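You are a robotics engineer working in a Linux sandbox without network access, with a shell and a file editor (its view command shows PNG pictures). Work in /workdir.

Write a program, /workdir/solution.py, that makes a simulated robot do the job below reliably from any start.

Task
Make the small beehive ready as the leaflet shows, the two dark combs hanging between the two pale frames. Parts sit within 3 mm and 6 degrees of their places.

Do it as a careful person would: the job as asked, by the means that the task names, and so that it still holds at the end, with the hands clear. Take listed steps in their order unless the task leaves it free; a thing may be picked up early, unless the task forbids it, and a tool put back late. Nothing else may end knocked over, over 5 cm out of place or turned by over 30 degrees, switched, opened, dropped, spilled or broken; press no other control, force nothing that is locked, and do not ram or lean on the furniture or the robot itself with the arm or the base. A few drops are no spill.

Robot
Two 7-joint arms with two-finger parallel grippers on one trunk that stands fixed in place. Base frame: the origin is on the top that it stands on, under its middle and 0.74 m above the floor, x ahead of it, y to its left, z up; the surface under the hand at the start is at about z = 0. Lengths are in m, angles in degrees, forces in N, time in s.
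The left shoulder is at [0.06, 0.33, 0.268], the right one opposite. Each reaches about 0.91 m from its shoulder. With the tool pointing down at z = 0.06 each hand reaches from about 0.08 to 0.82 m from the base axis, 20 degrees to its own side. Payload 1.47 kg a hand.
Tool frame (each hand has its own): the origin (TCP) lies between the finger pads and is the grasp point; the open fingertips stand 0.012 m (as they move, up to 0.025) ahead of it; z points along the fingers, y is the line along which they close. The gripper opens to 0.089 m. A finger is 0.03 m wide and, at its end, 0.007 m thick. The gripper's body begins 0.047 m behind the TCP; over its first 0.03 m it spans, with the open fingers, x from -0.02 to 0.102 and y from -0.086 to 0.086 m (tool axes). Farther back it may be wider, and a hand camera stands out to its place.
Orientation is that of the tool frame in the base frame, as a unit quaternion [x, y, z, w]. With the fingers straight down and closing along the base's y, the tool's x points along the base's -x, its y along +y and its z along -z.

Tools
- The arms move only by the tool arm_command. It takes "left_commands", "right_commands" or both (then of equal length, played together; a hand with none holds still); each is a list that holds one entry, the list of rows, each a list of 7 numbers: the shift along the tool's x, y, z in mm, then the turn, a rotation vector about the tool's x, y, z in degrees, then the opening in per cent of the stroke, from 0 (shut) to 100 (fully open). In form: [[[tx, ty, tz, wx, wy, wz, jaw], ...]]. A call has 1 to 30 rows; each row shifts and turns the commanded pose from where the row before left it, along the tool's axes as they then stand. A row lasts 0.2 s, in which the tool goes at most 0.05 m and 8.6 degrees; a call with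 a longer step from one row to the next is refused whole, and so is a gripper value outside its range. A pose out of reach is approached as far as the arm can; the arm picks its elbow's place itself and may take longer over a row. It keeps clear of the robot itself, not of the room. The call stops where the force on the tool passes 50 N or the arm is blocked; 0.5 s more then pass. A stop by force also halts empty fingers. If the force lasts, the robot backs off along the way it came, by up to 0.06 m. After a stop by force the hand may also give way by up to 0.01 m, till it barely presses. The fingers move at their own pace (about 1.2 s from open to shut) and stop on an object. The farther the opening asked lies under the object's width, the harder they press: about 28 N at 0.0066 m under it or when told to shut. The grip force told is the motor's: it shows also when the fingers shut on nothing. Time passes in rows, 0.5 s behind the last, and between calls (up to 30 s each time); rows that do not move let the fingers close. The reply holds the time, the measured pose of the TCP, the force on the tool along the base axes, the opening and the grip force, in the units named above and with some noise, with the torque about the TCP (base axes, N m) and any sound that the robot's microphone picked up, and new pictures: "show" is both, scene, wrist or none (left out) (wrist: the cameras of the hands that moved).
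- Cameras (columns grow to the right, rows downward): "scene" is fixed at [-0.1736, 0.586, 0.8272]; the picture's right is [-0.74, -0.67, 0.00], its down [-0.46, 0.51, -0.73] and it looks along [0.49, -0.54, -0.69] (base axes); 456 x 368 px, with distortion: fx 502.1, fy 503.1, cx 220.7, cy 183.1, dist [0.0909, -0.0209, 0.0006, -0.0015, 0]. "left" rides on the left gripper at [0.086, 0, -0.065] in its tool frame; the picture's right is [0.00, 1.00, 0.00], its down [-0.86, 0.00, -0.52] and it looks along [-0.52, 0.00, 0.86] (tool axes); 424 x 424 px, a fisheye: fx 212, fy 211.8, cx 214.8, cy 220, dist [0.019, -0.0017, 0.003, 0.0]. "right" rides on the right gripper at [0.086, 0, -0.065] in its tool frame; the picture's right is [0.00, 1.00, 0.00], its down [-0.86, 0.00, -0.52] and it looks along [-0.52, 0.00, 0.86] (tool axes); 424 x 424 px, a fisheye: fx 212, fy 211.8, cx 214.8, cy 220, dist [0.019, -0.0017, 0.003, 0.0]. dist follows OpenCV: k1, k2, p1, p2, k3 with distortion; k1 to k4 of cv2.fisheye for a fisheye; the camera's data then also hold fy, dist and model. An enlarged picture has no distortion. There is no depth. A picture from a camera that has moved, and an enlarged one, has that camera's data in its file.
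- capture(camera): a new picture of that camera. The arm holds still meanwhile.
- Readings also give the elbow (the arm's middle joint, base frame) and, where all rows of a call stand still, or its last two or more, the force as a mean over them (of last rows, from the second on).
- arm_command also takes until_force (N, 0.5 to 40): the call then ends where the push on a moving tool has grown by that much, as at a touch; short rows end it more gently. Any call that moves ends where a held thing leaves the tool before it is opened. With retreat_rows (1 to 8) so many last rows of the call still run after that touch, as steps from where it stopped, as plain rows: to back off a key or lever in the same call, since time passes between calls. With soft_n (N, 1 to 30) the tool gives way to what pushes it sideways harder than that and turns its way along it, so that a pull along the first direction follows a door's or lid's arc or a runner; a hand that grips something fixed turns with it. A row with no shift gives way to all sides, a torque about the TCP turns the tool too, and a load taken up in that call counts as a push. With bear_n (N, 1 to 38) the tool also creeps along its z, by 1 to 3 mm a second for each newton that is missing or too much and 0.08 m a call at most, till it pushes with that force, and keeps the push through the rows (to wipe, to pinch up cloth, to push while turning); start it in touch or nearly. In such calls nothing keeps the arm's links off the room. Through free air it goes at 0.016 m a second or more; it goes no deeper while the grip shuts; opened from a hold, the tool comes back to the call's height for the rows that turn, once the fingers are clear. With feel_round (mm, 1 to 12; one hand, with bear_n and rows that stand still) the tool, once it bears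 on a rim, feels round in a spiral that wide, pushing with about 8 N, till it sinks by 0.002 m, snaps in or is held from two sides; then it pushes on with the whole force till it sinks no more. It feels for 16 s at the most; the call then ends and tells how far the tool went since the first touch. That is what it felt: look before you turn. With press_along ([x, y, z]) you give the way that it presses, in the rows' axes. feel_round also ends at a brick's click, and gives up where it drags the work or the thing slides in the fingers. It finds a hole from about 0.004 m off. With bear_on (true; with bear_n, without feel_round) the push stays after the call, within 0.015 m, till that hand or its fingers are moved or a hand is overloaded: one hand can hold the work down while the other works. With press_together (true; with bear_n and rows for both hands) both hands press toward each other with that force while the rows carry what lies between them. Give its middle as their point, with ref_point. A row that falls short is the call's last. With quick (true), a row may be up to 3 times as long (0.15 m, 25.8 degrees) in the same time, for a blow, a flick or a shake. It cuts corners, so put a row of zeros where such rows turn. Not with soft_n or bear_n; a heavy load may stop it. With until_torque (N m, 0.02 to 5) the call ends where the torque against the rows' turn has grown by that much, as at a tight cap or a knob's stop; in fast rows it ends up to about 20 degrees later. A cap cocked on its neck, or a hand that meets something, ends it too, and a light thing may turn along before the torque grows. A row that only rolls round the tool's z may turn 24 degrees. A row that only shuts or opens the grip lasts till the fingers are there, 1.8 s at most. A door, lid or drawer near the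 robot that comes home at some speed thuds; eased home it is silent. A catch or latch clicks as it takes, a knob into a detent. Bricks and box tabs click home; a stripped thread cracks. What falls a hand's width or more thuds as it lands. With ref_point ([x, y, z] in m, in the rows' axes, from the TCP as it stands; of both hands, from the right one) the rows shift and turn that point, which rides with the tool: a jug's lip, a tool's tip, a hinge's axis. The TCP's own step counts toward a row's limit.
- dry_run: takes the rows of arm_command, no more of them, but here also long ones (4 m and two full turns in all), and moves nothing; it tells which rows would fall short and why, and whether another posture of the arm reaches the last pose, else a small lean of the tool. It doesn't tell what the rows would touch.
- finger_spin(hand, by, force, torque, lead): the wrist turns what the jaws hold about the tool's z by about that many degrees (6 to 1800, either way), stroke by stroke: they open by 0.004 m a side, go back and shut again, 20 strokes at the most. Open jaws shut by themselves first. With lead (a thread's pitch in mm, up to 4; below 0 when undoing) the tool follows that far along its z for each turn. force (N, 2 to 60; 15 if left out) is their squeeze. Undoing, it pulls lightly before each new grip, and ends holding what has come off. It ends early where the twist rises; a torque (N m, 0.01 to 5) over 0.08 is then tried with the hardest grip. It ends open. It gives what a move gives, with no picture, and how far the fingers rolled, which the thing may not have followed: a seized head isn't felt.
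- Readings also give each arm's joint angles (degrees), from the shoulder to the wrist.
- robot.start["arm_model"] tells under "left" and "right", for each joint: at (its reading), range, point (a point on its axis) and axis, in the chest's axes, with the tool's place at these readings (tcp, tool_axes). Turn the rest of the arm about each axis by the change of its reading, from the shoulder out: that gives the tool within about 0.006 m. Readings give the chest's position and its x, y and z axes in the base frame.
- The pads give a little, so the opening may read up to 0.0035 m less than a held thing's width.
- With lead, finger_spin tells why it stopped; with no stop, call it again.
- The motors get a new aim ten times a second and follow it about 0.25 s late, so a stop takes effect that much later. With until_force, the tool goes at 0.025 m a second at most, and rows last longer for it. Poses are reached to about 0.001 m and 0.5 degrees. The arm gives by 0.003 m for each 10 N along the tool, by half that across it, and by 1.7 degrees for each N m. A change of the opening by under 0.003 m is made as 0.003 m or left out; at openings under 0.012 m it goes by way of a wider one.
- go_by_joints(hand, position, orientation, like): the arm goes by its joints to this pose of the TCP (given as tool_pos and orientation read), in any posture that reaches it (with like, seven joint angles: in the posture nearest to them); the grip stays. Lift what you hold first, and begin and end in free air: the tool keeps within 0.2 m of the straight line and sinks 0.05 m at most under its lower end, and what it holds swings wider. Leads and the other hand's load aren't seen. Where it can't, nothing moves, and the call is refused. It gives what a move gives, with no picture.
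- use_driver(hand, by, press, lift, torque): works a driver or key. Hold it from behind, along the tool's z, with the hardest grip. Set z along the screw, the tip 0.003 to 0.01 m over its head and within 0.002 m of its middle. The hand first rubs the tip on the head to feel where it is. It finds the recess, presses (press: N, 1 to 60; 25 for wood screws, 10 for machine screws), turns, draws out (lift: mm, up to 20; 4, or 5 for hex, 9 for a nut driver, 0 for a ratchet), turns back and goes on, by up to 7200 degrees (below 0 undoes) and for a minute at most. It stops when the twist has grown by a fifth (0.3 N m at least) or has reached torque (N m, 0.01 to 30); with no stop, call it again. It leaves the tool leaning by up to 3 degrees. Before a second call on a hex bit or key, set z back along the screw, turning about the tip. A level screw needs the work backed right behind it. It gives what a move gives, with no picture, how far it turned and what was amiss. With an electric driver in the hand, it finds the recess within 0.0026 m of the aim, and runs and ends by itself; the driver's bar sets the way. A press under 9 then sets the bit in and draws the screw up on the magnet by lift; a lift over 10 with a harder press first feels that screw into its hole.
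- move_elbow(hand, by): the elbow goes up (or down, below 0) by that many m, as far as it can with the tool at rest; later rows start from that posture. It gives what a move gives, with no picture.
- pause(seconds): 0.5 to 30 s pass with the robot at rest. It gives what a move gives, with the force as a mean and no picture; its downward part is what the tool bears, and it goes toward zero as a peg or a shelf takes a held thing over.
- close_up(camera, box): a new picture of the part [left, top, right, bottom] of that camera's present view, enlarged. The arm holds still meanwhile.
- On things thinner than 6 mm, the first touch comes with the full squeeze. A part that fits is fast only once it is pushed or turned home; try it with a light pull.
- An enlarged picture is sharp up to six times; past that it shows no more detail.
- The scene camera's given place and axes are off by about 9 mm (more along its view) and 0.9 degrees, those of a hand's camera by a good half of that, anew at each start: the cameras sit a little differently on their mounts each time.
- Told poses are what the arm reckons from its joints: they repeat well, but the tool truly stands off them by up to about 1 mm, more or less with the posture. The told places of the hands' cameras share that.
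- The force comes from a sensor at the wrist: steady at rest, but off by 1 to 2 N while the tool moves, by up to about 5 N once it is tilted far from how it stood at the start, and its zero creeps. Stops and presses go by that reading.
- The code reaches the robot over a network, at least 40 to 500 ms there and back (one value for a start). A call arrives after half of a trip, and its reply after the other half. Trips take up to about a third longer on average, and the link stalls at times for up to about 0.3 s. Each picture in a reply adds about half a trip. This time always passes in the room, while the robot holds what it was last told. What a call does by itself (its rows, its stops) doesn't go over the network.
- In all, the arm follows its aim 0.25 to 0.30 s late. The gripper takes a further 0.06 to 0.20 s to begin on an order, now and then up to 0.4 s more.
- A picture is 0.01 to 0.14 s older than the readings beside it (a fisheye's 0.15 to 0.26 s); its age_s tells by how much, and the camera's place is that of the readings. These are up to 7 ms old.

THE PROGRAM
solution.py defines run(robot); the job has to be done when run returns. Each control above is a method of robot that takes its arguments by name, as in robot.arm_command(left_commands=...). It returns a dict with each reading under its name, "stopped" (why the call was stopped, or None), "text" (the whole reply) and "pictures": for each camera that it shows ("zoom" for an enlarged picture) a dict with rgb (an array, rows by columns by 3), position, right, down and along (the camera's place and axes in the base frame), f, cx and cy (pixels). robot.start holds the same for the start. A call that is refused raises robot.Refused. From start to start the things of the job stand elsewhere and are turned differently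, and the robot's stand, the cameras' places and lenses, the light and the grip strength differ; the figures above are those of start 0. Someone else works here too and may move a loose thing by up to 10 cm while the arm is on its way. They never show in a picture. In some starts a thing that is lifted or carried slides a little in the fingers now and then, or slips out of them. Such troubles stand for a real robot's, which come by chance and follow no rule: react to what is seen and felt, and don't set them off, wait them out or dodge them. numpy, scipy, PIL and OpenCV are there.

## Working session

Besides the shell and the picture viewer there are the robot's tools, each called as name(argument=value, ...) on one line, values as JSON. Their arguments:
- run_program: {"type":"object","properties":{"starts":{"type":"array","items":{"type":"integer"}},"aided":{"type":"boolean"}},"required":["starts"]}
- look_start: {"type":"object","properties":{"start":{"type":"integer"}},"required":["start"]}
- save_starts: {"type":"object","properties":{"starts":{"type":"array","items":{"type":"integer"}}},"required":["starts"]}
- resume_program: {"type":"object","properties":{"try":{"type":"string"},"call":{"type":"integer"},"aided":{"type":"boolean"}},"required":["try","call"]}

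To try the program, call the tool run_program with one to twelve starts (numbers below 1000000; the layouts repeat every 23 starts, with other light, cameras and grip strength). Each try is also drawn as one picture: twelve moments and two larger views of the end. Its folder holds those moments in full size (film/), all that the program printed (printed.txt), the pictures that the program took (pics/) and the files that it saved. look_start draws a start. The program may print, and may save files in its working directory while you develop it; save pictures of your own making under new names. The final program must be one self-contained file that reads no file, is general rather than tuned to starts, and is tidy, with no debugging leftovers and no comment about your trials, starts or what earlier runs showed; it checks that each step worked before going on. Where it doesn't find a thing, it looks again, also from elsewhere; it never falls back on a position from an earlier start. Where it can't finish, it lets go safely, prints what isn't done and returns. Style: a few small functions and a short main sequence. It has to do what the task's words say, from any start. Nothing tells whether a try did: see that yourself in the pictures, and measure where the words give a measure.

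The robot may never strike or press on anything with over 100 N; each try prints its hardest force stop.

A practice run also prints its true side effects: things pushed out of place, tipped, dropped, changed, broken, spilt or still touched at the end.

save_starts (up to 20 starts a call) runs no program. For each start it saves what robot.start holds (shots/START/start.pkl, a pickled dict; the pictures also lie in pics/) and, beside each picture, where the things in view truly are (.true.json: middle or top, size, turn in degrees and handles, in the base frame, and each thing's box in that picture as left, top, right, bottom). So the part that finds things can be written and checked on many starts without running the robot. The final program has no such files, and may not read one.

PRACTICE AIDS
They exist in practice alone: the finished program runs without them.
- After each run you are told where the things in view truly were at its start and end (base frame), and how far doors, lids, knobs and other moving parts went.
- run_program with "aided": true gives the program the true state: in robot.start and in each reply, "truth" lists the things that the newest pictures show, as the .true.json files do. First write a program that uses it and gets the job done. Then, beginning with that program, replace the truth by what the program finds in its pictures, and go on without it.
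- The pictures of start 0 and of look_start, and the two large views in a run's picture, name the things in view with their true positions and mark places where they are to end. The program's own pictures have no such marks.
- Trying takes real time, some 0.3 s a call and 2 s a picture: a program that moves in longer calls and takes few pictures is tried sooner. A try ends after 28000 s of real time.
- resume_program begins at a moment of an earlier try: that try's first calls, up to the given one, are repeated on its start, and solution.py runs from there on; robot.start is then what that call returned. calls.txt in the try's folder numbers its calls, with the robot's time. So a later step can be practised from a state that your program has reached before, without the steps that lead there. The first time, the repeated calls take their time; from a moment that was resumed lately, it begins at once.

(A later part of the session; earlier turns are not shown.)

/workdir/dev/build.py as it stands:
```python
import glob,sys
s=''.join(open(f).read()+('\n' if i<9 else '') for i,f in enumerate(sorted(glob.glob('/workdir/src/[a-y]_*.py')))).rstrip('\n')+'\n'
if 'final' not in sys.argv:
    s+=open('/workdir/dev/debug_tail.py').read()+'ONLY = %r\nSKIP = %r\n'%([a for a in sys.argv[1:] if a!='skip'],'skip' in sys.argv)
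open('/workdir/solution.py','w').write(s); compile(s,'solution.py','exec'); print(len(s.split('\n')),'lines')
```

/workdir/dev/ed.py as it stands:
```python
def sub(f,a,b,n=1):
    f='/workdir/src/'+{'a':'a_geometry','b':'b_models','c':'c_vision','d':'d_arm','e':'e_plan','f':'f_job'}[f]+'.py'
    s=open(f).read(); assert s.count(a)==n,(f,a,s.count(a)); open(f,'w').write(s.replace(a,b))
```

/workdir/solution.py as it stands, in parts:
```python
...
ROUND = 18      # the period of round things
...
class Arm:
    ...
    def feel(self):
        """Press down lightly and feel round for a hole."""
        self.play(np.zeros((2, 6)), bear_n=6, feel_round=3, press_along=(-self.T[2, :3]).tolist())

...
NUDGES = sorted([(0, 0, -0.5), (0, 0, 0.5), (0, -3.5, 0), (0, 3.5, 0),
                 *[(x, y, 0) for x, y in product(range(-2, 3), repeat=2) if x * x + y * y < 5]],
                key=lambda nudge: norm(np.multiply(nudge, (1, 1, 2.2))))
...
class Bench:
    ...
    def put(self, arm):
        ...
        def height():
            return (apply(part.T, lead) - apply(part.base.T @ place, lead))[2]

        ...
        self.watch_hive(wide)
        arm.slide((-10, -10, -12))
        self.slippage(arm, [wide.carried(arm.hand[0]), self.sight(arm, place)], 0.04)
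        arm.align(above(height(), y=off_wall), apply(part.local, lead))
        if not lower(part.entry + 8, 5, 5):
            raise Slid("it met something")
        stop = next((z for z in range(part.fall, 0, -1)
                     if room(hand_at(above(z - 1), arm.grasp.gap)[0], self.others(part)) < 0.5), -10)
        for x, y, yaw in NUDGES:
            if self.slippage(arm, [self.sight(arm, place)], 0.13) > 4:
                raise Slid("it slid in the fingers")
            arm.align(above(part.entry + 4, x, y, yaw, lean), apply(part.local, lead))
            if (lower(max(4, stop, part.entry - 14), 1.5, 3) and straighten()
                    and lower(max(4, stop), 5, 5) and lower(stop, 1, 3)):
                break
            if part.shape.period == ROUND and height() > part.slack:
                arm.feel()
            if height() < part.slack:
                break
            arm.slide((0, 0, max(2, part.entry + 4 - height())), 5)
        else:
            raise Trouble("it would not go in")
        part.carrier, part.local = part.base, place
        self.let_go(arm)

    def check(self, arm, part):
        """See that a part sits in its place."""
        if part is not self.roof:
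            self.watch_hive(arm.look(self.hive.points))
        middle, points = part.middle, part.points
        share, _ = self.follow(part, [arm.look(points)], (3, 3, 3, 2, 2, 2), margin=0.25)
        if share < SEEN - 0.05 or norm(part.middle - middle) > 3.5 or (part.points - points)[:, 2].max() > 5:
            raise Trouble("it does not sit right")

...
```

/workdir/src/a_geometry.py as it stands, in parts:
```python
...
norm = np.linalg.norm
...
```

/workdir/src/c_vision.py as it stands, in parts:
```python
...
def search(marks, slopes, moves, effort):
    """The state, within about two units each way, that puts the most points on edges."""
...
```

```bash
cd /workdir/dev; W=125 ./lg 35 134 1044 1290 '\* |hive \[' | awk '/fit#/{l=$0;next} {if(l)print l; l=""; print}' | grep -v " ar 1 \[" | head -75
```

```text
1044.0 r ar 6 5 [309.3 -96.6 166.4 75. 24.1 -179.9] gap 15.8 F [0.2 -0.2 -1.4] 
1045.2 fit#613 crown board [116] share 0.80 d [-0. 0. 0. 0. 0. 0.] at [322.2 -110.6 128.6 165.1 -0.1 0.1] 
1049.8 r ar 6 3 [309.4 -96.6 155.5 74.5 23.8 179.4] gap 15.8 F [-0.5 -0.3 0.5] 
1050.9 r ar 1 5 [309.4 -96.6 154.1 74.4 23.7 179.3] gap 15.8 F [-0.4 -0.6 1.5] 
1052.2 r ar 15 3 [309.4 -96.5 154.1 74.4 23.7 179.3] gap 15.8 F [0.5 -0.3 0.] STOP row 3 (right hand): touch
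1053.5 r ar 2 [309.4 -96.7 162.2 74.5 23.6 179.8] gap 15.8 F [0. -0.3 -1.8] 
1054.8 fit#623 crown board [117] share 0.73 d [-0.1 0. 0.1 0.1 0. 0.] at [322.7 -110.8 124.4 165. 1.5 0.2] 
1059.3 r ar 6 3 [310.7 -96.9 158. 75.2 23.6 -178.6] gap 15.8 F [-0.1 -0.5 -0.7] STOP row 6 (right hand): touch
1061.6 fit#633 crown board [118] share 0.76 d [-0. -0. 0. 0. 0.1 0.] at [323.4 -110.9 124. 165.3 0.3 0.5] 
1066.5 r ar 6 3 [310.3 -95.4 156.8 75.1 23.3 -178.7] gap 16.6 F [0.1 -0.4 -1.5] STOP row 6 (right hand): touch
1067.8 r ar 2 [309.9 -95.8 162.7 75.2 23.2 -178.] gap 16.6 F [0.1 -0.3 -1.5] 
1069.0 fit#643 crown board [119] share 0.77 d [-0. -0. 0. 0. 0. 0.] at [322.3 -109.3 124.3 165.2 0.2 0.1] 
1073.7 r ar 6 3 [310.3 -97.9 159. 75.4 23.3 -178.] gap 15.8 F [-0.1 -0.5 -0.3] STOP row 5 (right hand): touch
1075.9 fit#653 crown board [120] share 0.77 d [0. 0. -0. -0. 0. 0.] at [322.6 -111.6 123.7 165.2 0. 0.1] 
1082.6 r ar 6 3 [308.9 -95.8 157.7 74.9 22.7 -178.] gap 15.8 F [0. -0.2 -1.3] STOP row 5 (right hand): touch
1084.8 fit#663 crown board [121] share 0.80 d [-0. 0. 0. -0. -0. -0.] at [320.7 -109.3 123. 164.7 -1.3 -0.2] 
1091.4 r ar 5 3 [309.7 -96. 158.9 74.2 23. -179.6] gap 15.8 F [-0.2 -0.5 0.1] STOP row 4 (right hand): touch
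1093.7 fit#673 crown board [122] share 0.78 d [-0. -0. -0. 0. -0. -0.] at [322.3 -110. 123.5 164.5 0.1 -0.1] 
1098.6 r ar 6 3 [310.3 -97.2 154.9 74.7 22.9 179.9] gap 15.8 F [-0.7 -0.6 1.3] 
1099.6 r ar 1 5 [310.1 -96.8 154.4 74.7 22.9 179.9] gap 15.8 F [-0.8 -0.6 1.4] 
1100.9 r ar 15 3 [310.2 -96.8 154.1 74.6 22.9 179.9] gap 16.6 F [0. -0.3 0.4] STOP row 3 (right hand): touch
1102.1 r ar 2 [309.8 -97.1 161.8 74.9 22.8 -179.4] gap 15.8 F [0.3 -0.3 -1.4] 
1103.4 fit#683 crown board [123] share 0.77 d [-0.2 0. 0.2 0.1 0.1 0.] at [322.8 -111.1 124.2 165.1 1.4 0.2] 
1108.8 r ar 6 3 [312. -95.9 158.6 75.5 22.9 -178.] gap 15.8 F [-0.3 -0.6 0.1] STOP row 5 (right hand): touch
1111.1 fit#693 crown board [124] share 0.78 d [-0. -0. 0. 0. 0. 0.] at [323.9 -110.2 123.8 165.2 -0.4 0.1] 
1115.4 r ar 5 3 [311.2 -98. 158.5 75.3 22.8 -178.2] gap 15.8 F [0. -0.4 0.] STOP row 4 (right hand): touch
1117.7 fit#703 crown board [125] share 0.40 d [-0.1 -0. 0.1 0. 0. 0.] at [323.1 -111.6 123.8 165.2 0.1 5.2] 
1122.2 r ar 6 3 [309.6 -96.3 157.5 74.9 22.3 -178.2] gap 15.8 F [0.7 -0.6 -1.6] STOP row 6 (right hand): touch
1124.5 fit#713 crown board [126] share 0.79 d [-0. -0. 0. -0. 0. 0.] at [321.2 -109.5 123.8 164.6 -0.9 -0.8] 
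1129.0 r ar 6 3 [308.8 -96.8 158.6 74.9 23.3 -179.5] gap 15.8 F [0.1 -0.2 -0.8] STOP row 5 (right hand): touch
1131.2 fit#723 crown board [127] share 0.76 d [0. -0. -0. 0. -0. 0.] at [321.2 -110.6 123.2 165. 0.2 0.2] 
1136.3 r ar 6 3 [310.8 -97.7 154.9 75. 23.1 -179.3] gap 16.6 F [-0.4 -0.2 0.2] STOP row 6 (right hand): touch
1137.5 r ar 2 [311.9 -98.5 161.8 75. 23.1 -179.] gap 16.6 F [0. -0.4 -1.7] 
1138.8 fit#733 crown board [128] share 0.77 d [-0. -0. 0. 0. 0. 0.] at [324.9 -112.1 124.3 165.2 1.1 0.1] 
1144.3 r ar 5 3 [311.1 -95.6 158.3 75.2 23.1 -178.] gap 15.8 F [-0.5 -0.6 0.1] STOP row 5 (right hand): touch
1146.6 fit#743 crown board [129] share 0.76 d [-0. -0. 0. -0. 0. 0.] at [323.5 -108.8 124.3 165.1 -0. -0.] 
1151.1 r ar 5 3 [309.8 -99.5 159. 75.3 23. -178.] gap 15.8 F [0. -0.7 -1.] STOP row 5 (right hand): touch
1153.4 fit#753 crown board [130] share 0.40 d [-0. -0. 0.1 0. -0. -0.] at [321.7 -113. 123.3 165.1 0. 5.] 
1158.0 r ar 6 3 [308.2 -96. 158.5 74.7 23.3 -178.3] gap 15.8 F [-0.3 -0.5 0.1] STOP row 5 (right hand): touch
1160.3 fit#763 crown board [131] share 0.80 d [0. 0. -0. -0. 0. 0.] at [319.9 -109.9 123.6 164.6 -0.4 0.2] 
1169.5 r ar 6 3 [311.2 -94.3 158.6 75.1 23.2 -178.4] gap 15.8 F [-0.2 -0.7 -0.2] STOP row 5 (right hand): touch
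1171.8 fit#773 crown board [132] share 0.78 d [-0. 0. 0. -0. -0. -0.] at [323.1 -108.3 123.7 165.1 -0.1 0.2] 
1176.3 r ar 6 3 [309. -100.4 158.4 75.1 23.2 -178.5] gap 15.8 F [-0.2 0. -0.3] STOP row 5 (right hand): touch
1177.6 TROUBLE it would not go in
1179.8 r ar 7 [308.6 -99.4 185.6 75.1 23.2 -178.5] gap 15.8 F [0. -0.4 -1.2] 
1183.2 r go 0 [463.3 -458.8 291.2 37.2 10.2 -174.3] gap 15.8 F [-0.3 -0.5 -1.1] [-6 -2 -9 107 -5 86 -51] 
1186.5 r go 0 [151.1 -800.4 400.2 -0.1 -0.2 -180.] gap 15.8 F [-0.1 -0.5 -1.1] [-74 2 -6 86 0 92 -79] 
1189.1 l go 0 [169.4 571. 399.7 -0.1 0.1 179.9] gap 59.8 F [0.6 -0.3 0.6] [-62 -39 -2 122 -1 97 -64] 
1193.2 l go 0 [349.8 530.6 399.7 -0.1 0.1 179.9] gap 59.8 F [0.5 -0.6 0.5] [-36 -22 1 111 0 92 -35] 
1197.5 l go 0 [399.9 270.6 399.9 -0.1 0.2 179.9] gap 59.8 F [0.6 -0.3 0.4] [10 -24 0 112 0 92 10] 
1201.0 l go 0 [419.4 -0.2 399.1 -0.1 0.1 180.] gap 59.8 F [0.6 -0.3 0.4] [38 4 5 84 0 92 43] 
1205.1 l go 0 [180.3 30.4 399.7 -0.1 0.1 179.9] gap 59.8 F [0.8 -0.2 0.7] [65 -28 2 115 1 93 67] 
1209.4 l go 0 [458.2 369.3 409.5 -0.1 0.1 179.7] gap 59.8 F [0.9 -0.5 0.8] [-7 -13 1 101 1 92 -6] 
1212.0 l go 0 [149.7 800.4 400. 0.2 -0.1 179.8] gap 59.8 F [0.6 -0.1 0.3] [-66 2 -14 86 1 92 -80] 
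1214.6 r go 0 [169.8 -569.9 400.5 0. 0. 179.9] gap 15.8 F [0.1 -0.6 -1.3] [-64 -39 0 122 0 97 -65] 
1218.0 r go 0 [350.3 -529.9 400.3 0. 0. 179.9] gap 15.8 F [0. -0.7 -1.1] [-36 -22 1 111 0 92 -35] 
1222.4 r go 0 [399.7 -270.6 400.3 0. 0. 179.9] gap 15.8 F [-0.3 -0.6 -0.8] [10 -24 0 112 0 92 10] 
1225.7 r go 0 [419. 0.9 400. 0.1 0. 179.8] gap 15.8 F [0. -0.6 -1.1] [34 4 9 84 -1 92 43] 
1229.7 r go 0 [180.2 -29.5 399.4 -0.2 -0.2 179.9] gap 15.8 F [0.3 -0.5 -1.2] [65 -28 2 115 1 93 67] 
1234.7 r go 0 [458.3 -368.6 410.1 0. 0.1 -179.7] gap 15.8 F [0.2 -0.6 -1.4] [-7 -13 1 101 0 92 -6] 
1237.1 r go 0 [148.6 -800. 399.7 -0.2 -0.1 -179.7] gap 15.8 F [0.1 -0.6 -1.2] [-64 2 -16 86 1 92 -80] 
1237.1 fit#793 cage stand [138, 139, 140, 142] share 0.35 d [0. -0. 0. 0. 0. 0.1] at [278.7 -545.5 1.8 -90.4 0. 0.] 
1237.1 find cage stand share 0.39 [230. 233.8 -1. 166.1 0. 0.] 2.0s
1246.8 r go 0 [469.7 -462.3 296.3 37.2 9.8 -173.8] gap 15.8 F [0.3 -0.7 -1.2] [-29 0 13 104 -4 87 -52] 
1250.1 r go 0 [320.9 -86.5 205.2 75.4 23. -178.4] gap 15.8 F [0.3 -0.7 -1.4] [38 -3 10 123 -8 82 -24] 
1254.7 fit#807 crown board [143, 144] share 0.69 d [-0. 0. 0. -0. 0. 0.] at [323.1 -109.8 154.9 165.2 -0.5 0.2] 
1259.6 r ar 6 5 [309.4 -97.4 165.7 75.2 23. -178.9] gap 15.8 F [0.2 -0.5 -1.2] 
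1260.8 fit#817 crown board [145] share 0.77 d [0. -0. -0. 0. -0. 0.] at [321.9 -111. 128. 165.1 -0.2 0.1] 
1265.6 r ar 6 3 [309.6 -97.2 153.7 75.3 23. -178.8] gap 15.8 F [0.1 -0.7 -0.6] 
1267.6 r ar 14 3 [309.7 -96.9 150.5 75.1 23.1 -179.2] gap 15.8 F [0.2 -0.9 0.9] STOP row 6 (right hand): touch
1270.7 r ar 4 [312.2 -88.2 172.2 75.1 23.1 -179.2] gap 24.5 F [0.1 -0.3 -0.2] 
1272.2 r ar 4 [319. -65.4 227.8 75. 23. -179.3] gap 24.5 F [0.2 -0.6 -0.2] 
1275.6 fit#825 crown board [147] share 0.79 d [-0. -0.1 0. 0. -0. 0.] at [322.6 -111.6 112.9 165. 0.3 0.] 
1275.6 done crown board [-0.4 0.3 0.9 0. 0.3 -0.2]
1275.6 ===== feed bung [343.1 -445. 0.8 -0.9 0. 0.]
```

```bash
cd /workdir/dev; cat > /tmp/c.py <<'E'
import glob,re,numpy as np
from collections import defaultdict
H={'comb':44,'pale frame':44,'crown board':11,'entrance slide':30,'feed bung':10,'feeder trough':48,'float':45,'queen cage':27,'queen excluder':49,'roof':28}
D=defaultdict(list)
for d in sorted(glob.glob('/workdir/runs/03[1-6]_*')):
    try: L=open(d+'/log.txt').read().split('\n')
    except: continue
    for l in L:
        m=re.search(r'done (.*) \[(.*)\]',l)
        if m:
            v=np.array(m.group(2).split(),float); D[m.group(1)].append(np.linalg.norm(v[:3]+np.cross(np.radians(v[3:]),(0,0,H[m.group(1)]))))
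for k,v in sorted(D.items()): print(k,len(v),np.sort(v)[::-1][:8].round(1))
E
python3 /tmp/c.py; grep -h "does not sit" ../runs/03[1-6]*/printed.txt | sort | uniq -c
```

```text
comb 99 [1.3 1.3 1.3 1.3 1.3 1.2 1.2 1.2]
crown board 47 [3.3 1.5 1.4 1.2 1.2 1.1 1.1 1. ]
entrance slide 47 [1.7 1.5 1.5 1.5 1.3 1.3 1.3 1.3]
feed bung 46 [1.8 1.7 1.5 1.5 1.5 1.5 1.4 1.4]
feeder trough 49 [2.  1.6 1.6 1.6 1.6 1.3 1.3 1.1]
float 98 [2.8 2.5 2.4 2.4 2.4 2.3 2.2 2.1]
pale frame 98 [1.6 1.3 1.3 1.3 1.3 1.2 1.2 1.2]
queen cage 46 [3.5 3.4 3.3 3.1 3.  2.7 2.5 2.5]
queen excluder 50 [1.7 1.7 1.6 1.6 1.5 1.5 1.4 1.4]
roof 45 [2.1 2.1 2.1 2.  1.9 1.6 1.6 1.5]
      1 crown board: it does not sit right
      1 entrance slide: it does not sit right
      1 float: it does not sit right
      1 queen cage: it does not sit right
```

```bash
cd /workdir/dev; cat > /tmp/e.py <<'E'
from ed import sub
sub('f', "        for x, y, yaw in NUDGES:\n", "        for tries, (x, y, yaw) in enumerate(NUDGES):\n")
sub('f', '''            if part.shape.period == ROUND and height() > part.slack:
                arm.feel()''', '''            if part.shape.period == ROUND and height() > part.slack and tries > 10:
                arm.feel()      # a last resort, as it may drag the hive''')
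sub('f', "norm(part.middle - middle) > 3.5", "norm(part.middle - middle) > 2.5")
E
./py /tmp/e.py; python3 build.py final; awk 'length>120' ../solution.py; cd ..; diff solution.py old/solution_037.py; mkdir -p old/src_038; cp src/*.py old/src_038/; cp solution.py old/solution_038.py
```

```text
1743 lines
1570c1570
<         for tries, (x, y, yaw) in enumerate(NUDGES):
---
>         for x, y, yaw in NUDGES:
1577,1578c1577,1578
<             if part.shape.period == ROUND and height() > part.slack and tries > 10:
<                 arm.feel()      # a last resort, as it may drag the hive
---
>             if part.shape.period == ROUND and height() > part.slack:
>                 arm.feel()
1593c1593
<         if share < SEEN - 0.05 or norm(part.middle - middle) > 2.5 or (part.points - points)[:, 2].max() > 5:
---
>         if share < SEEN - 0.05 or norm(part.middle - middle) > 3.5 or (part.points - points)[:, 2].max() > 5:
```

run_program(starts=[221,224,226,227,228,229,230,231,232,233,234,237], aided=false)

```text
start 221: the program ran to its end; ended at 1977 s after 910 calls; force stops 0; side effects: none; picture: runs/038_start221/film.png
truly, at the start (base frame, m): hive box middle [0.298, 0.058, 0.06], turned -176.0 degrees; foundation frame middle [0.263, 0.336, 0.062], turned -114.0 degrees; comb frame middle [0.296, 0.409, 0.062], turned -114.0 degrees; comb frame middle [0.246, 0.299, 0.062], turned -114.0 degrees; foundation frame middle [0.28, 0.372, 0.062], turned -114.0 degrees; queen excluder middle [0.316, 0.452, 0.061], turned -114.0 degrees; entrance slide middle [0.474, 0.471, 0.005], turned -54.0 degrees; feeder trough middle [0.47, 0.314, 0.049], turned 129.0 degrees; cork float middle [0.492, 0.412, 0.045], turned 9.0 degrees;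 cork float middle [0.328, 0.618, 0.045], turned 97.0 degrees; crown board middle [0.17, -0.15, 0.012], turned -4.0 degrees; queen cage middle [0.479, -0.398, 0.027], turned 30.0 degrees; feed bung middle [0.292, -0.257, 0.018], turned -17.0 degrees; hive roof middle [0.498, -0.194, 0.029], turned -89.0 degrees; leaflet middle [0.655, 0.192, 0.133], turned -93.0 degrees; frame holder middle [0.288, 0.39, 0.051], turned -114.0 degrees
truly, at the end (base frame, m): hive box middle [0.298, 0.058, 0.06], turned -176.0 degrees; foundation frame middle [0.383, 0.048, 0.066], turned -176.0 degrees; comb frame middle [0.311, 0.045, 0.066], turned -176.0 degrees; comb frame middle [0.349, 0.047, 0.066], turned 4.0 degrees; foundation frame middle [0.276, 0.042, 0.066], turned -177.0 degrees; queen excluder middle [0.252, 0.04, 0.061], turned 4.0 degrees; entrance slide middle [0.334, 0.124, 0.042], turned -177.0 degrees; feeder trough middle [0.218, 0.038, 0.061], turned -176.0 degrees; cork float middle [0.215, 0.063, 0.061], turned 4.0 degrees; cork float middle [0.219, 0.013, 0.061], turned -177.0 degrees; crown board middle [0.3, 0.045, 0.124], turned -176.0 degrees; queen cage middle [0.331, 0.047, 0.106], turned -152.0 degrees; feed bung middle [0.219, 0.04, 0.123], turned 17.0 degrees; hive roof middle [0.299, 0.044, 0.135], turned 4.0 degrees; cherry jar middle [0.265, -1.04, 0.041], turned -10.0 degrees
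feeder trough: it slipped out of the fingers
comb: it slipped out of the fingers
entrance slide: it did not come up
entrance slide: the fingers met something

start 224: the program ran to its end; ended at 883 s after 541 calls; force stops 0; side effects: none; picture: runs/038_start224/film.png
truly, at the start (base frame, m): hive box middle [0.226, -0.253, 0.06], turned -90.0 degrees; foundation frame middle [0.171, -0.035, 0.062], turned -74.0 degrees; comb frame middle [0.149, 0.042, 0.062], turned -74.0 degrees; comb frame middle [0.182, -0.073, 0.062], turned -74.0 degrees; foundation frame middle [0.16, 0.003, 0.062], turned -74.0 degrees; queen excluder middle [0.135, 0.088, 0.061], turned -74.0 degrees; entrance slide middle [0.137, 0.183, 0.005], turned -138.0 degrees; feeder trough middle [0.445, -0.258, 0.049], turned 126.0 degrees; cork float middle [0.41, -0.085, 0.045], turned -148.0 degrees; cork float middle [0.319, 0.093, 0.045], turned 50.0 degrees; crown board middle [0.173, -0.48, 0.012], turned -172.0 degrees; queen cage middle [0.155, -0.616, 0.027], turned -17.0 degrees; feed bung middle [0.264, -0.767, 0.01], turned -128.0 degrees; hive roof middle [0.42, -0.596, 0.029], turned 84.0 degrees; leaflet middle [0.621, -0.192, 0.133], turned -92.0 degrees; frame holder middle [0.154, 0.023, 0.051], turned -74.0 degrees
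truly, at the end (base frame, m): hive box middle [0.226, -0.253, 0.06], turned -90.0 degrees; foundation frame middle [0.24, -0.168, 0.066], turned -90.0 degrees; comb frame middle [0.241, -0.204, 0.066], turned -90.0 degrees; comb frame middle [0.241, -0.24, 0.066], turned 90.0 degrees; foundation frame middle [0.241, -0.277, 0.066], turned -90.0 degrees; queen excluder middle [0.24, -0.301, 0.061], turned -90.0 degrees; entrance slide middle [0.163, -0.213, 0.042], turned -90.0 degrees; feeder trough middle [0.24, -0.335, 0.061], turned 90.0 degrees; cork float middle [0.266, -0.335, 0.061], turned -91.0 degrees; cork float middle [0.215, -0.335, 0.061], turned 90.0 degrees; crown board middle [0.242, -0.253, 0.124], turned -90.0 degrees; queen cage middle [0.242, -0.222, 0.106], turned 75.0 degrees; feed bung middle [0.242, -0.334, 0.123], turned -7.0 degrees; hive roof middle [0.24, -0.253, 0.135], turned 90.0 degrees; cage holder middle [0.232, -0.695, 0.025], turned -90.0 degrees

start 226: the program ran to its end; ended at 1161 s after 689 calls; force stops 0; side effects: none; picture: runs/038_start226/film.png
truly, at the start (base frame, m): hive box middle [0.326, -0.096, 0.06], turned 165.0 degrees; foundation frame middle [0.265, 0.101, 0.062], turned -91.0 degrees; comb frame middle [0.266, 0.181, 0.062], turned -91.0 degrees; comb frame middle [0.264, 0.061, 0.062], turned -91.0 degrees; foundation frame middle [0.265, 0.141, 0.062], turned -91.0 degrees; queen excluder middle [0.267, 0.229, 0.061], turned -91.0 degrees; entrance slide middle [0.421, 0.353, 0.005], turned 104.0 degrees; feeder trough middle [0.467, 0.098, 0.049], turned 114.0 degrees; cork float middle [0.075, 0.087, 0.045], turned 80.0 degrees; cork float middle [0.293, 0.428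, 0.045], turned 141.0 degrees; crown board middle [0.22, -0.36, 0.012], turned 91.0 degrees; queen cage middle [0.379, -0.594, 0.027], turned -91.0 degrees; feed bung middle [0.344, -0.443, 0.01], turned -164.0 degrees; hive roof middle [0.507, -0.409, 0.029], turned -77.0 degrees; frame holder middle [0.266, 0.161, 0.051], turned -91.0 degrees; leaflet middle [0.664, 0.04, 0.133], turned -82.0 degrees
truly, at the end (base frame, m): hive box middle [0.326, -0.096, 0.06], turned 165.0 degrees; foundation frame middle [0.3, -0.104, 0.066], turned 165.0 degrees; comb frame middle [0.335, -0.113, 0.066], turned -14.0 degrees; comb frame middle [0.371, -0.123, 0.066], turned 165.0 degrees; foundation frame middle [0.404, -0.133, 0.066], turned 165.0 degrees; queen excluder middle [0.277, -0.098, 0.061], turned -15.0 degrees; entrance slide middle [0.382, -0.045, 0.042], turned 165.0 degrees; feeder trough middle [0.244, -0.089, 0.061], turned 165.0 degrees; cork float middle [0.251, -0.064, 0.061], turned 164.0 degrees; cork float middle [0.237, -0.113, 0.061], turned -104.0 degrees; crown board middle [0.323, -0.11, 0.124], turned 165.0 degrees; feed bung middle [0.244, -0.089, 0.123], turned 30.0 degrees; hive roof middle [0.323, -0.11, 0.135], turned -15.0 degrees
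comb: it slipped out of the fingers
crown board: it slid in the fingers

start 227: the program ran to its end; ended at 1108 s after 632 calls; force stops 0; side effects: none; picture: runs/038_start227/film.png
truly, at the start (base frame, m): hive box middle [0.22, -0.161, 0.06], turned -171.0 degrees; foundation frame middle [0.303, 0.045, 0.062], turned -83.0 degrees; comb frame middle [0.294, 0.124, 0.062], turned -83.0 degrees; comb frame middle [0.308, 0.005, 0.062], turned -83.0 degrees; foundation frame middle [0.298, 0.084, 0.062], turned -83.0 degrees; queen excluder middle [0.288, 0.172, 0.061], turned -83.0 degrees; entrance slide middle [0.229, 0.198, 0.008], turned -62.0 degrees; feeder trough middle [0.47, -0.007, 0.049], turned -32.0 degrees; cork float middle [0.425, 0.126, 0.045], turned -76.0 degrees; cork float middle [0.157, 0.04, 0.045], turned 88.0 degrees; crown board middle [0.286, -0.408, 0.012], turned -86.0 degrees; queen cage middle [0.384, -0.701, 0.027], turned 141.0 degrees; feed bung middle [0.097, -0.522, 0.01], turned 66.0 degrees; hive roof middle [0.51, -0.51, 0.029], turned -97.0 degrees; frame holder middle [0.296, 0.104, 0.051], turned -83.0 degrees; cage holder middle [0.282, -0.645, 0.025], turned -90.0 degrees
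truly, at the end (base frame, m): hive box middle [0.22, -0.161, 0.06], turned -171.0 degrees; foundation frame middle [0.306, -0.164, 0.066], turned 9.0 degrees; comb frame middle [0.271, -0.168, 0.066], turned 8.0 degrees; comb frame middle [0.234, -0.175, 0.066], turned 9.0 degrees; foundation frame middle [0.199, -0.178, 0.066], turned 9.0 degrees; queen excluder middle [0.175, -0.183, 0.061], turned 9.0 degrees; entrance slide middle [0.25, -0.093, 0.042], turned -172.0 degrees; feeder trough middle [0.143, -0.187, 0.061], turned -172.0 degrees; cork float middle [0.139, -0.161, 0.061], turned -82.0 degrees; cork float middle [0.146, -0.211, 0.061], turned -172.0 degrees; crown board middle [0.223, -0.175, 0.124], turned -171.0 degrees; feed bung middle [0.143, -0.187, 0.123], turned -136.0 degrees; hive roof middle [0.222, -0.176, 0.135], turned -171.0 degrees; cage holder middle [0.282, -0.645, 0.025], turned -90.0 degrees
entrance slide: it is not where it was

start 228: the program ran to its end; ended at 938 s after 595 calls; force stops 0; side effects: none; picture: runs/038_start228/film.png
truly, at the start (base frame, m): hive box middle [0.343, 0.213, 0.06], turned 161.0 degrees; foundation frame middle [0.367, 0.464, 0.062], turned -86.0 degrees; comb frame middle [0.361, 0.543, 0.062], turned -86.0 degrees; comb frame middle [0.369, 0.424, 0.062], turned -86.0 degrees; foundation frame middle [0.364, 0.504, 0.062], turned -86.0 degrees; queen excluder middle [0.358, 0.591, 0.061], turned -86.0 degrees; entrance slide middle [0.511, 0.545, 0.005], turned 154.0 degrees; feeder trough middle [0.586, 0.61, 0.049], turned -94.0 degrees; cork float middle [0.252, 0.443, 0.045], turned 13.0 degrees; cork float middle [0.158, 0.529, 0.045], turned -177.0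 degrees; crown board middle [0.208, -0.071, 0.012], turned 171.0 degrees; queen cage middle [0.391, -0.307, 0.027], turned 13.0 degrees; feed bung middle [0.196, -0.322, 0.01], turned 150.0 degrees; hive roof middle [0.476, -0.09, 0.029], turned -84.0 degrees; frame holder middle [0.363, 0.524, 0.051], turned -86.0 degrees
truly, at the end (base frame, m): hive box middle [0.343, 0.213, 0.06], turned 161.0 degrees; entrance slide middle [0.401, 0.26, 0.042], turned 161.0 degrees; hive roof middle [0.337, 0.199, 0.135], turned -19.0 degrees; cherry jar middle [0.265, -0.94, 0.041], turned -10.0 degrees; boiler thermometer middle [0.39, -0.98, 0.102], turned -90.0 degrees; cherry jar middle [0.265, -1.03, 0.041], turned -50.0 degrees

start 229: the program ran to its end; ended at 1149 s after 595 calls; force stops 0; side effects: none; picture: runs/038_start229/film.png
truly, at the start (base frame, m): hive box middle [0.311, 0.199, 0.06], turned -88.0 degrees; foundation frame middle [0.228, 0.454, 0.062], turned -117.0 degrees; comb frame middle [0.265, 0.526, 0.062], turned -117.0 degrees; comb frame middle [0.21, 0.419, 0.062], turned -117.0 degrees; foundation frame middle [0.247, 0.49, 0.062], turned -117.0 degrees; queen excluder middle [0.287, 0.568, 0.061], turned -117.0 degrees; entrance slide middle [0.185, 0.267, 0.005], turned 90.0 degrees; feeder trough middle [0.458, 0.456, 0.049], turned -97.0 degrees; cork float middle [0.489, 0.239, 0.045], turned -170.0 degrees; cork float middle [0.448, 0.568, 0.045], turned 162.0 degrees; crown board middle [0.192, -0.053, 0.012], turned -173.0 degrees; queen cage middle [0.374, -0.17, 0.027], turned 141.0 degrees; feed bung middle [0.286, -0.172, 0.01], turned 52.0 degrees; hive roof middle [0.508, -0.114,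 0.029], turned 87.0 degrees; frame holder middle [0.256, 0.508, 0.051], turned -117.0 degrees; leaflet middle [0.688, 0.274, 0.133], turned -95.0 degrees
truly, at the end (base frame, m): hive box middle [0.311, 0.199, 0.06], turned -88.0 degrees; entrance slide middle [0.246, 0.236, 0.042], turned -88.0 degrees; hive roof middle [0.325, 0.199, 0.135], turned -88.0 degrees; cherry jar middle [0.265, -0.94, 0.041], turned -10.0 degrees; boiler thermometer middle [0.39, -0.98, 0.102], turned -90.0 degrees; cherry jar middle [0.265, -1.03, 0.041], turned -50.0 degrees

start 230: the program ran to its end; ended at 863 s after 557 calls; force stops 0; side effects: none; picture: runs/038_start230/film.png
truly, at the start (base frame, m): hive box middle [0.341, -0.004, 0.06], turned -13.0 degrees; foundation frame middle [0.259, 0.253, 0.062], turned -96.0 degrees; comb frame middle [0.268, 0.332, 0.062], turned -96.0 degrees; comb frame middle [0.255, 0.213, 0.062], turned -96.0 degrees; foundation frame middle [0.263, 0.293, 0.062], turned -96.0 degrees; queen excluder middle [0.273, 0.38, 0.061], turned -96.0 degrees; entrance slide middle [0.29, 0.474, 0.005], turned -15.0 degrees; feeder trough middle [0.617, 0.343, 0.049], turned 99.0 degrees; cork float middle [0.119, 0.028, 0.045], turned -89.0 degrees; cork float middle [0.479, 0.329, 0.045], turned -179.0 degrees; crown board middle [0.269, -0.279, 0.012], turned -87.0 degrees; queen cage middle [0.177, -0.502, 0.027], turned -133.0 degrees; feed bung middle [0.381, -0.572, 0.01], turned 16.0 degrees; hive roof middle [0.508, -0.269, 0.029], turned 176.0 degrees; frame holder middle [0.265, 0.313, 0.051], turned -96.0 degrees; leaflet middle [0.637, 0.069, 0.133], turned -81.0 degrees
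truly, at the end (base frame, m): hive box middle [0.341, -0.004, 0.06], turned -13.0 degrees; comb frame middle [0.296, 0.022, 0.066], turned -13.0 degrees; entrance slide middle [0.287, -0.056, 0.042], turned -14.0 degrees; feeder trough middle [0.425, -0.008, 0.061], turned 167.0 degrees; cork float middle [0.419, -0.033, 0.061], turned -13.0 degrees; crown board middle [0.344, 0.01, 0.124], turned -13.0 degrees; queen cage middle [0.315, 0.017, 0.106], turned -32.0 degrees; hive roof middle [0.344, 0.012, 0.135], turned -13.0 degrees

start 231: the program ran to its end; ended at 932 s after 594 calls; force stops 0; side effects: none; picture: runs/038_start231/film.png
truly, at the start (base frame, m): hive box middle [0.225, 0.133, 0.06], turned -180.0 degrees; foundation frame middle [0.279, 0.318, 0.062], turned -67.0 degrees; comb frame middle [0.247, 0.392, 0.062], turned -67.0 degrees; comb frame middle [0.294, 0.282, 0.062], turned -67.0 degrees; foundation frame middle [0.263, 0.355, 0.062], turned -67.0 degrees; queen excluder middle [0.228, 0.436, 0.061], turned -67.0 degrees; entrance slide middle [0.221, 0.644, 0.005], turned 157.0 degrees; feeder trough middle [0.458, 0.398, 0.049], turned 156.0 degrees; cork float middle [0.424, 0.564, 0.045], turned 80.0 degrees; cork float middle [0.466, 0.243, 0.045], turned 46.0 degrees; crown board middle [0.219, -0.115, 0.012], turned -7.0 degrees; queen cage middle [0.164, -0.283, 0.027], turned -125.0 degrees; feed bung middle [0.344, -0.356, 0.01], turned -38.0 degrees; hive roof middle [0.49, -0.089, 0.029], turned -88.0 degrees; frame holder middle [0.255, 0.373, 0.051], turned -67.0 degrees; leaflet middle [0.653, 0.35, 0.133], turned -85.0 degrees
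truly, at the end (base frame, m): hive box middle [0.225, 0.133, 0.06], turned -180.0 degrees; entrance slide middle [0.264, 0.197, 0.042], turned -180.0 degrees; hive roof middle [0.225, 0.118, 0.135], turned 1.0 degrees; cherry jar middle [0.265, -0.94, 0.041], turned -10.0 degrees; boiler thermometer middle [0.39, -0.98, 0.102], turned -90.0 degrees; cherry jar middle [0.265, -1.03, 0.041], turned -50.0 degrees

start 232: the program ran to its end; ended at 956 s after 561 calls; force stops 0; side effects: none; picture: runs/038_start232/film.png
truly, at the start (base frame, m): hive box middle [0.322, -0.231, 0.06], turned 165.0 degrees; foundation frame middle [0.216, 0.007, 0.062], turned -93.0 degrees; comb frame middle [0.22, 0.087, 0.062], turned -93.0 degrees; comb frame middle [0.214, -0.033, 0.062], turned -93.0 degrees; foundation frame middle [0.218, 0.047, 0.062], turned -93.0 degrees; queen excluder middle [0.222, 0.135, 0.061], turned -93.0 degrees; entrance slide middle [0.441, 0.139, 0.005], turned 64.0 degrees; feeder trough middle [0.421, 0.021, 0.049], turned -159.0 degrees; cork float middle [0.524, 0.146, 0.045], turned -60.0 degrees; cork float middle [0.3, 0.274, 0.045], turned 153.0 degrees; crown board middle [0.12, -0.53, 0.012], turned -19.0 degrees; queen cage middle [0.291, -0.841, 0.027], turned -139.0 degrees; feed bung middle [0.08, -0.672, 0.01], turned -73.0 degrees; hive roof middle [0.432, -0.654, 0.029], turned -112.0 degrees; cage holder middle [0.232, -0.695, 0.025], turned -90.0 degrees; leaflet middle [0.596, -0.22, 0.133], turned -94.0 degrees
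truly, at the end (base frame, m): hive box middle [0.322, -0.231, 0.06], turned 165.0 degrees; foundation frame middle [0.4, -0.268, 0.066], turned -15.0 degrees; comb frame middle [0.366, -0.257, 0.066], turned 165.0 degrees; comb frame middle [0.33, -0.249, 0.066], turned -14.0 degrees; foundation frame middle [0.296, -0.24, 0.066], turned -15.0 degrees; queen excluder middle [0.271, -0.233, 0.061], turned 165.0 degrees; entrance slide middle [0.376, -0.18, 0.042], turned 166.0 degrees; feeder trough middle [0.239, -0.225, 0.061], turned 165.0 degrees; cork float middle [0.246, -0.2, 0.061], turned 165.0 degrees; cork float middle [0.233, -0.249, 0.061], turned -15.0 degrees; crown board middle [0.318, -0.245, 0.124], turned 165.0 degrees; hive roof middle [0.318, -0.246, 0.135], turned -15.0 degrees; cage holder middle [0.232, -0.695, 0.025], turned -90.0 degrees

start 233: the program ran to its end; ended at 891 s after 550 calls; force stops 0; side effects: none; picture: runs/038_start233/film.png
truly, at the start (base frame, m): hive box middle [0.331, -0.246, 0.06], turned -15.0 degrees; foundation frame middle [0.229, -0.024, 0.062], turned -72.0 degrees; comb frame middle [0.204, 0.052, 0.062], turned -72.0 degrees; comb frame middle [0.241, -0.062, 0.062], turned -72.0 degrees; foundation frame middle [0.216, 0.014, 0.062], turned -72.0 degrees; queen excluder middle [0.19, 0.098, 0.061], turned -72.0 degrees; entrance slide middle [0.45, 0.036, 0.005], turned 93.0 degrees; feeder trough middle [0.403, 0.304, 0.049], turned -73.0 degrees; cork float middle [0.402, -0.063, 0.045], turned -23.0 degrees; cork float middle [0.393, 0.109, 0.045], turned -54.0 degrees; crown board middle [0.183, -0.473, 0.012], turned -176.0 degrees; queen cage middle [0.201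, -0.591, 0.027], turned -139.0 degrees; feed bung middle [0.274, -0.743, 0.01], turned 105.0 degrees; hive roof middle [0.512, -0.576, 0.029], turned -97.0 degrees; frame holder middle [0.21, 0.033, 0.051], turned -72.0 degrees; cage holder middle [0.282, -0.645, 0.025], turned -90.0 degrees
truly, at the end (base frame, m): hive box middle [0.331, -0.246, 0.06], turned -15.0 degrees; foundation frame middle [0.253, -0.209, 0.066], turned 165.0 degrees; comb frame middle [0.288, -0.22, 0.066], turned -15.0 degrees; comb frame middle [0.323, -0.23, 0.066], turned -15.0 degrees; foundation frame middle [0.357, -0.239, 0.066], turned -15.0 degrees; queen excluder middle [0.381, -0.245, 0.061], turned -15.0 degrees; entrance slide middle [0.276, -0.297, 0.042], turned -15.0 degrees; feeder trough middle [0.414, -0.254, 0.061], turned -15.0 degrees; cork float middle [0.42, -0.229, 0.061], turned 75.0 degrees; cork float middle [0.407, -0.279, 0.061], turned -105.0 degrees; crown board middle [0.336, -0.232, 0.124], turned -15.0 degrees; hive roof middle [0.335, -0.232, 0.135], turned -15.0 degrees; cage holder middle [0.282, -0.645, 0.025], turned -90.0 degrees

start 234: the program ran to its end; ended at 1015 s after 550 calls; force stops 0; side effects: none; picture: runs/038_start234/film.png
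truly, at the start (base frame, m): hive box middle [0.276, 0.152, 0.06], turned -94.0 degrees; foundation frame middle [0.234, 0.372, 0.062], turned -102.0 degrees; comb frame middle [0.251, 0.451, 0.062], turned -102.0 degrees; comb frame middle [0.226, 0.333, 0.062], turned -102.0 degrees; foundation frame middle [0.243, 0.411, 0.062], turned -102.0 degrees; queen excluder middle [0.26, 0.498, 0.061], turned -102.0 degrees; entrance slide middle [0.368, 0.374, 0.005], turned -62.0 degrees; feeder trough middle [0.327, 0.651, 0.049], turned -79.0 degrees; cork float middle [0.455, 0.128, 0.045], turned 20.0 degrees; cork float middle [0.511, 0.504, 0.045], turned 10.0 degrees; crown board middle [0.146, -0.117, 0.012], turned -82.0 degrees; queen cage middle [0.435, -0.328, 0.027], turned -106.0 degrees; feed bung middle [0.31, -0.421, 0.01], turned 58.0 degrees; hive roof middle [0.396, -0.155, 0.029], turned -87.0 degrees; leaflet middle [0.641, 0.219, 0.133], turned -83.0 degrees
truly, at the end (base frame, m): hive box middle [0.276, 0.152, 0.06], turned -94.0 degrees; hive roof middle [0.289, 0.151, 0.135], turned 86.0 degrees; cherry jar middle [0.215, -0.99, 0.041], turned -10.0 degrees; boiler thermometer middle [0.34, -1.03, 0.102], turned -90.0 degrees

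start 237: the program ran to its end; ended at 726 s after 387 calls; force stops 0; side effects: none; picture: runs/038_start237/film.png
truly, at the start (base frame, m): hive box middle [0.314, 0.2, 0.06], turned -164.0 degrees; foundation frame middle [0.28, 0.42, 0.062], turned -90.0 degrees; comb frame middle [0.28, 0.5, 0.062], turned -90.0 degrees; comb frame middle [0.28, 0.38, 0.062], turned -90.0 degrees; foundation frame middle [0.28, 0.46, 0.062], turned -90.0 degrees; queen excluder middle [0.28, 0.548, 0.061], turned -90.0 degrees; entrance slide middle [0.174, 0.472, 0.005], turned -176.0 degrees; feeder trough middle [0.412, 0.416, 0.049], turned -11.0 degrees; cork float middle [0.484, 0.596, 0.045], turned 93.0 degrees; cork float middle [0.502, 0.367, 0.045], turned -124.0 degrees; crown board middle [0.271, -0.065, 0.012], turned -91.0 degrees; queen cage middle [0.054, 0.079, 0.027], turned -138.0 degrees; feed bung middle [0.365, -0.347, 0.01], turned -174.0 degrees; hive roof middle [0.47, -0.11, 0.029], turned -103.0 degrees; frame holder middle [0.28, 0.48, 0.051], turned -90.0 degrees; leaflet middle [0.672, 0.304, 0.133], turned -83.0 degrees
truly, at the end (base frame, m): hive box middle [0.314, 0.2, 0.06], turned -164.0 degrees; foundation frame middle [0.28, 0.42, 0.062], turned -90.0 degrees; comb frame middle [0.28, 0.5, 0.062], turned -90.0 degrees; comb frame middle [0.28, 0.38, 0.062], turned -90.0 degrees; foundation frame middle [0.28, 0.46, 0.062], turned -90.0 degrees; queen excluder middle [0.271, 0.173, 0.061], turned 16.0 degrees; entrance slide middle [0.174, 0.472, 0.005], turned -176.0 degrees; feeder trough middle [0.238, 0.165, 0.061], turned 16.0 degrees; cork float middle [0.488, 0.595, 0.045], turned 100.0 degrees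; cork float middle [0.232, 0.189, 0.061], turned 106.0 degrees; crown board middle [0.271, -0.065, 0.012], turned -91.0 degrees; queen cage middle [0.054, 0.079, 0.027], turned -138.0 degrees; feed bung middle [0.365, -0.347, 0.01], turned -174.0 degrees; hive roof middle [0.47, -0.11, 0.029], turned -103.0 degrees; cherry jar middle [0.265, -0.94, 0.041], turned -10.0 degrees; boiler thermometer middle [0.39, -0.98, 0.102], turned -90.0 degrees
float: it met something
float: it met something
float: it met something
float: it met something
float: it met something
float: it met something
float: it met something
float: it met something
Stopped: it met something. Not done: float, pale frame, comb, comb, pale frame, entrance slide, crown board, feed bung, queen cage, roof
```

```bash
cd /workdir; ls; ls runs | tail -20; cat runs/038_start237/printed.txt; wc -l runs/038_start237/calls.txt
```

```text
dev
old
pics
runs
shots
solution.py
src
start0
037_start216
037_start217
037_start218
037_start219
037_start220
037_start222
037_start223
037_start225
038_start221
038_start224
038_start226
038_start227
038_start228
038_start229
038_start230
038_start231
038_start232
038_start233
038_start234
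038_start237
float: it met something
float: it met something
float: it met something
float: it met something
float: it met something
float: it met something
float: it met something
float: it met something
Stopped: it met something. Not done: float, pale frame, comb, comb, pale frame, entrance slide, crown board, feed bung, queen cage, roof
387 runs/038_start237/calls.txt
```

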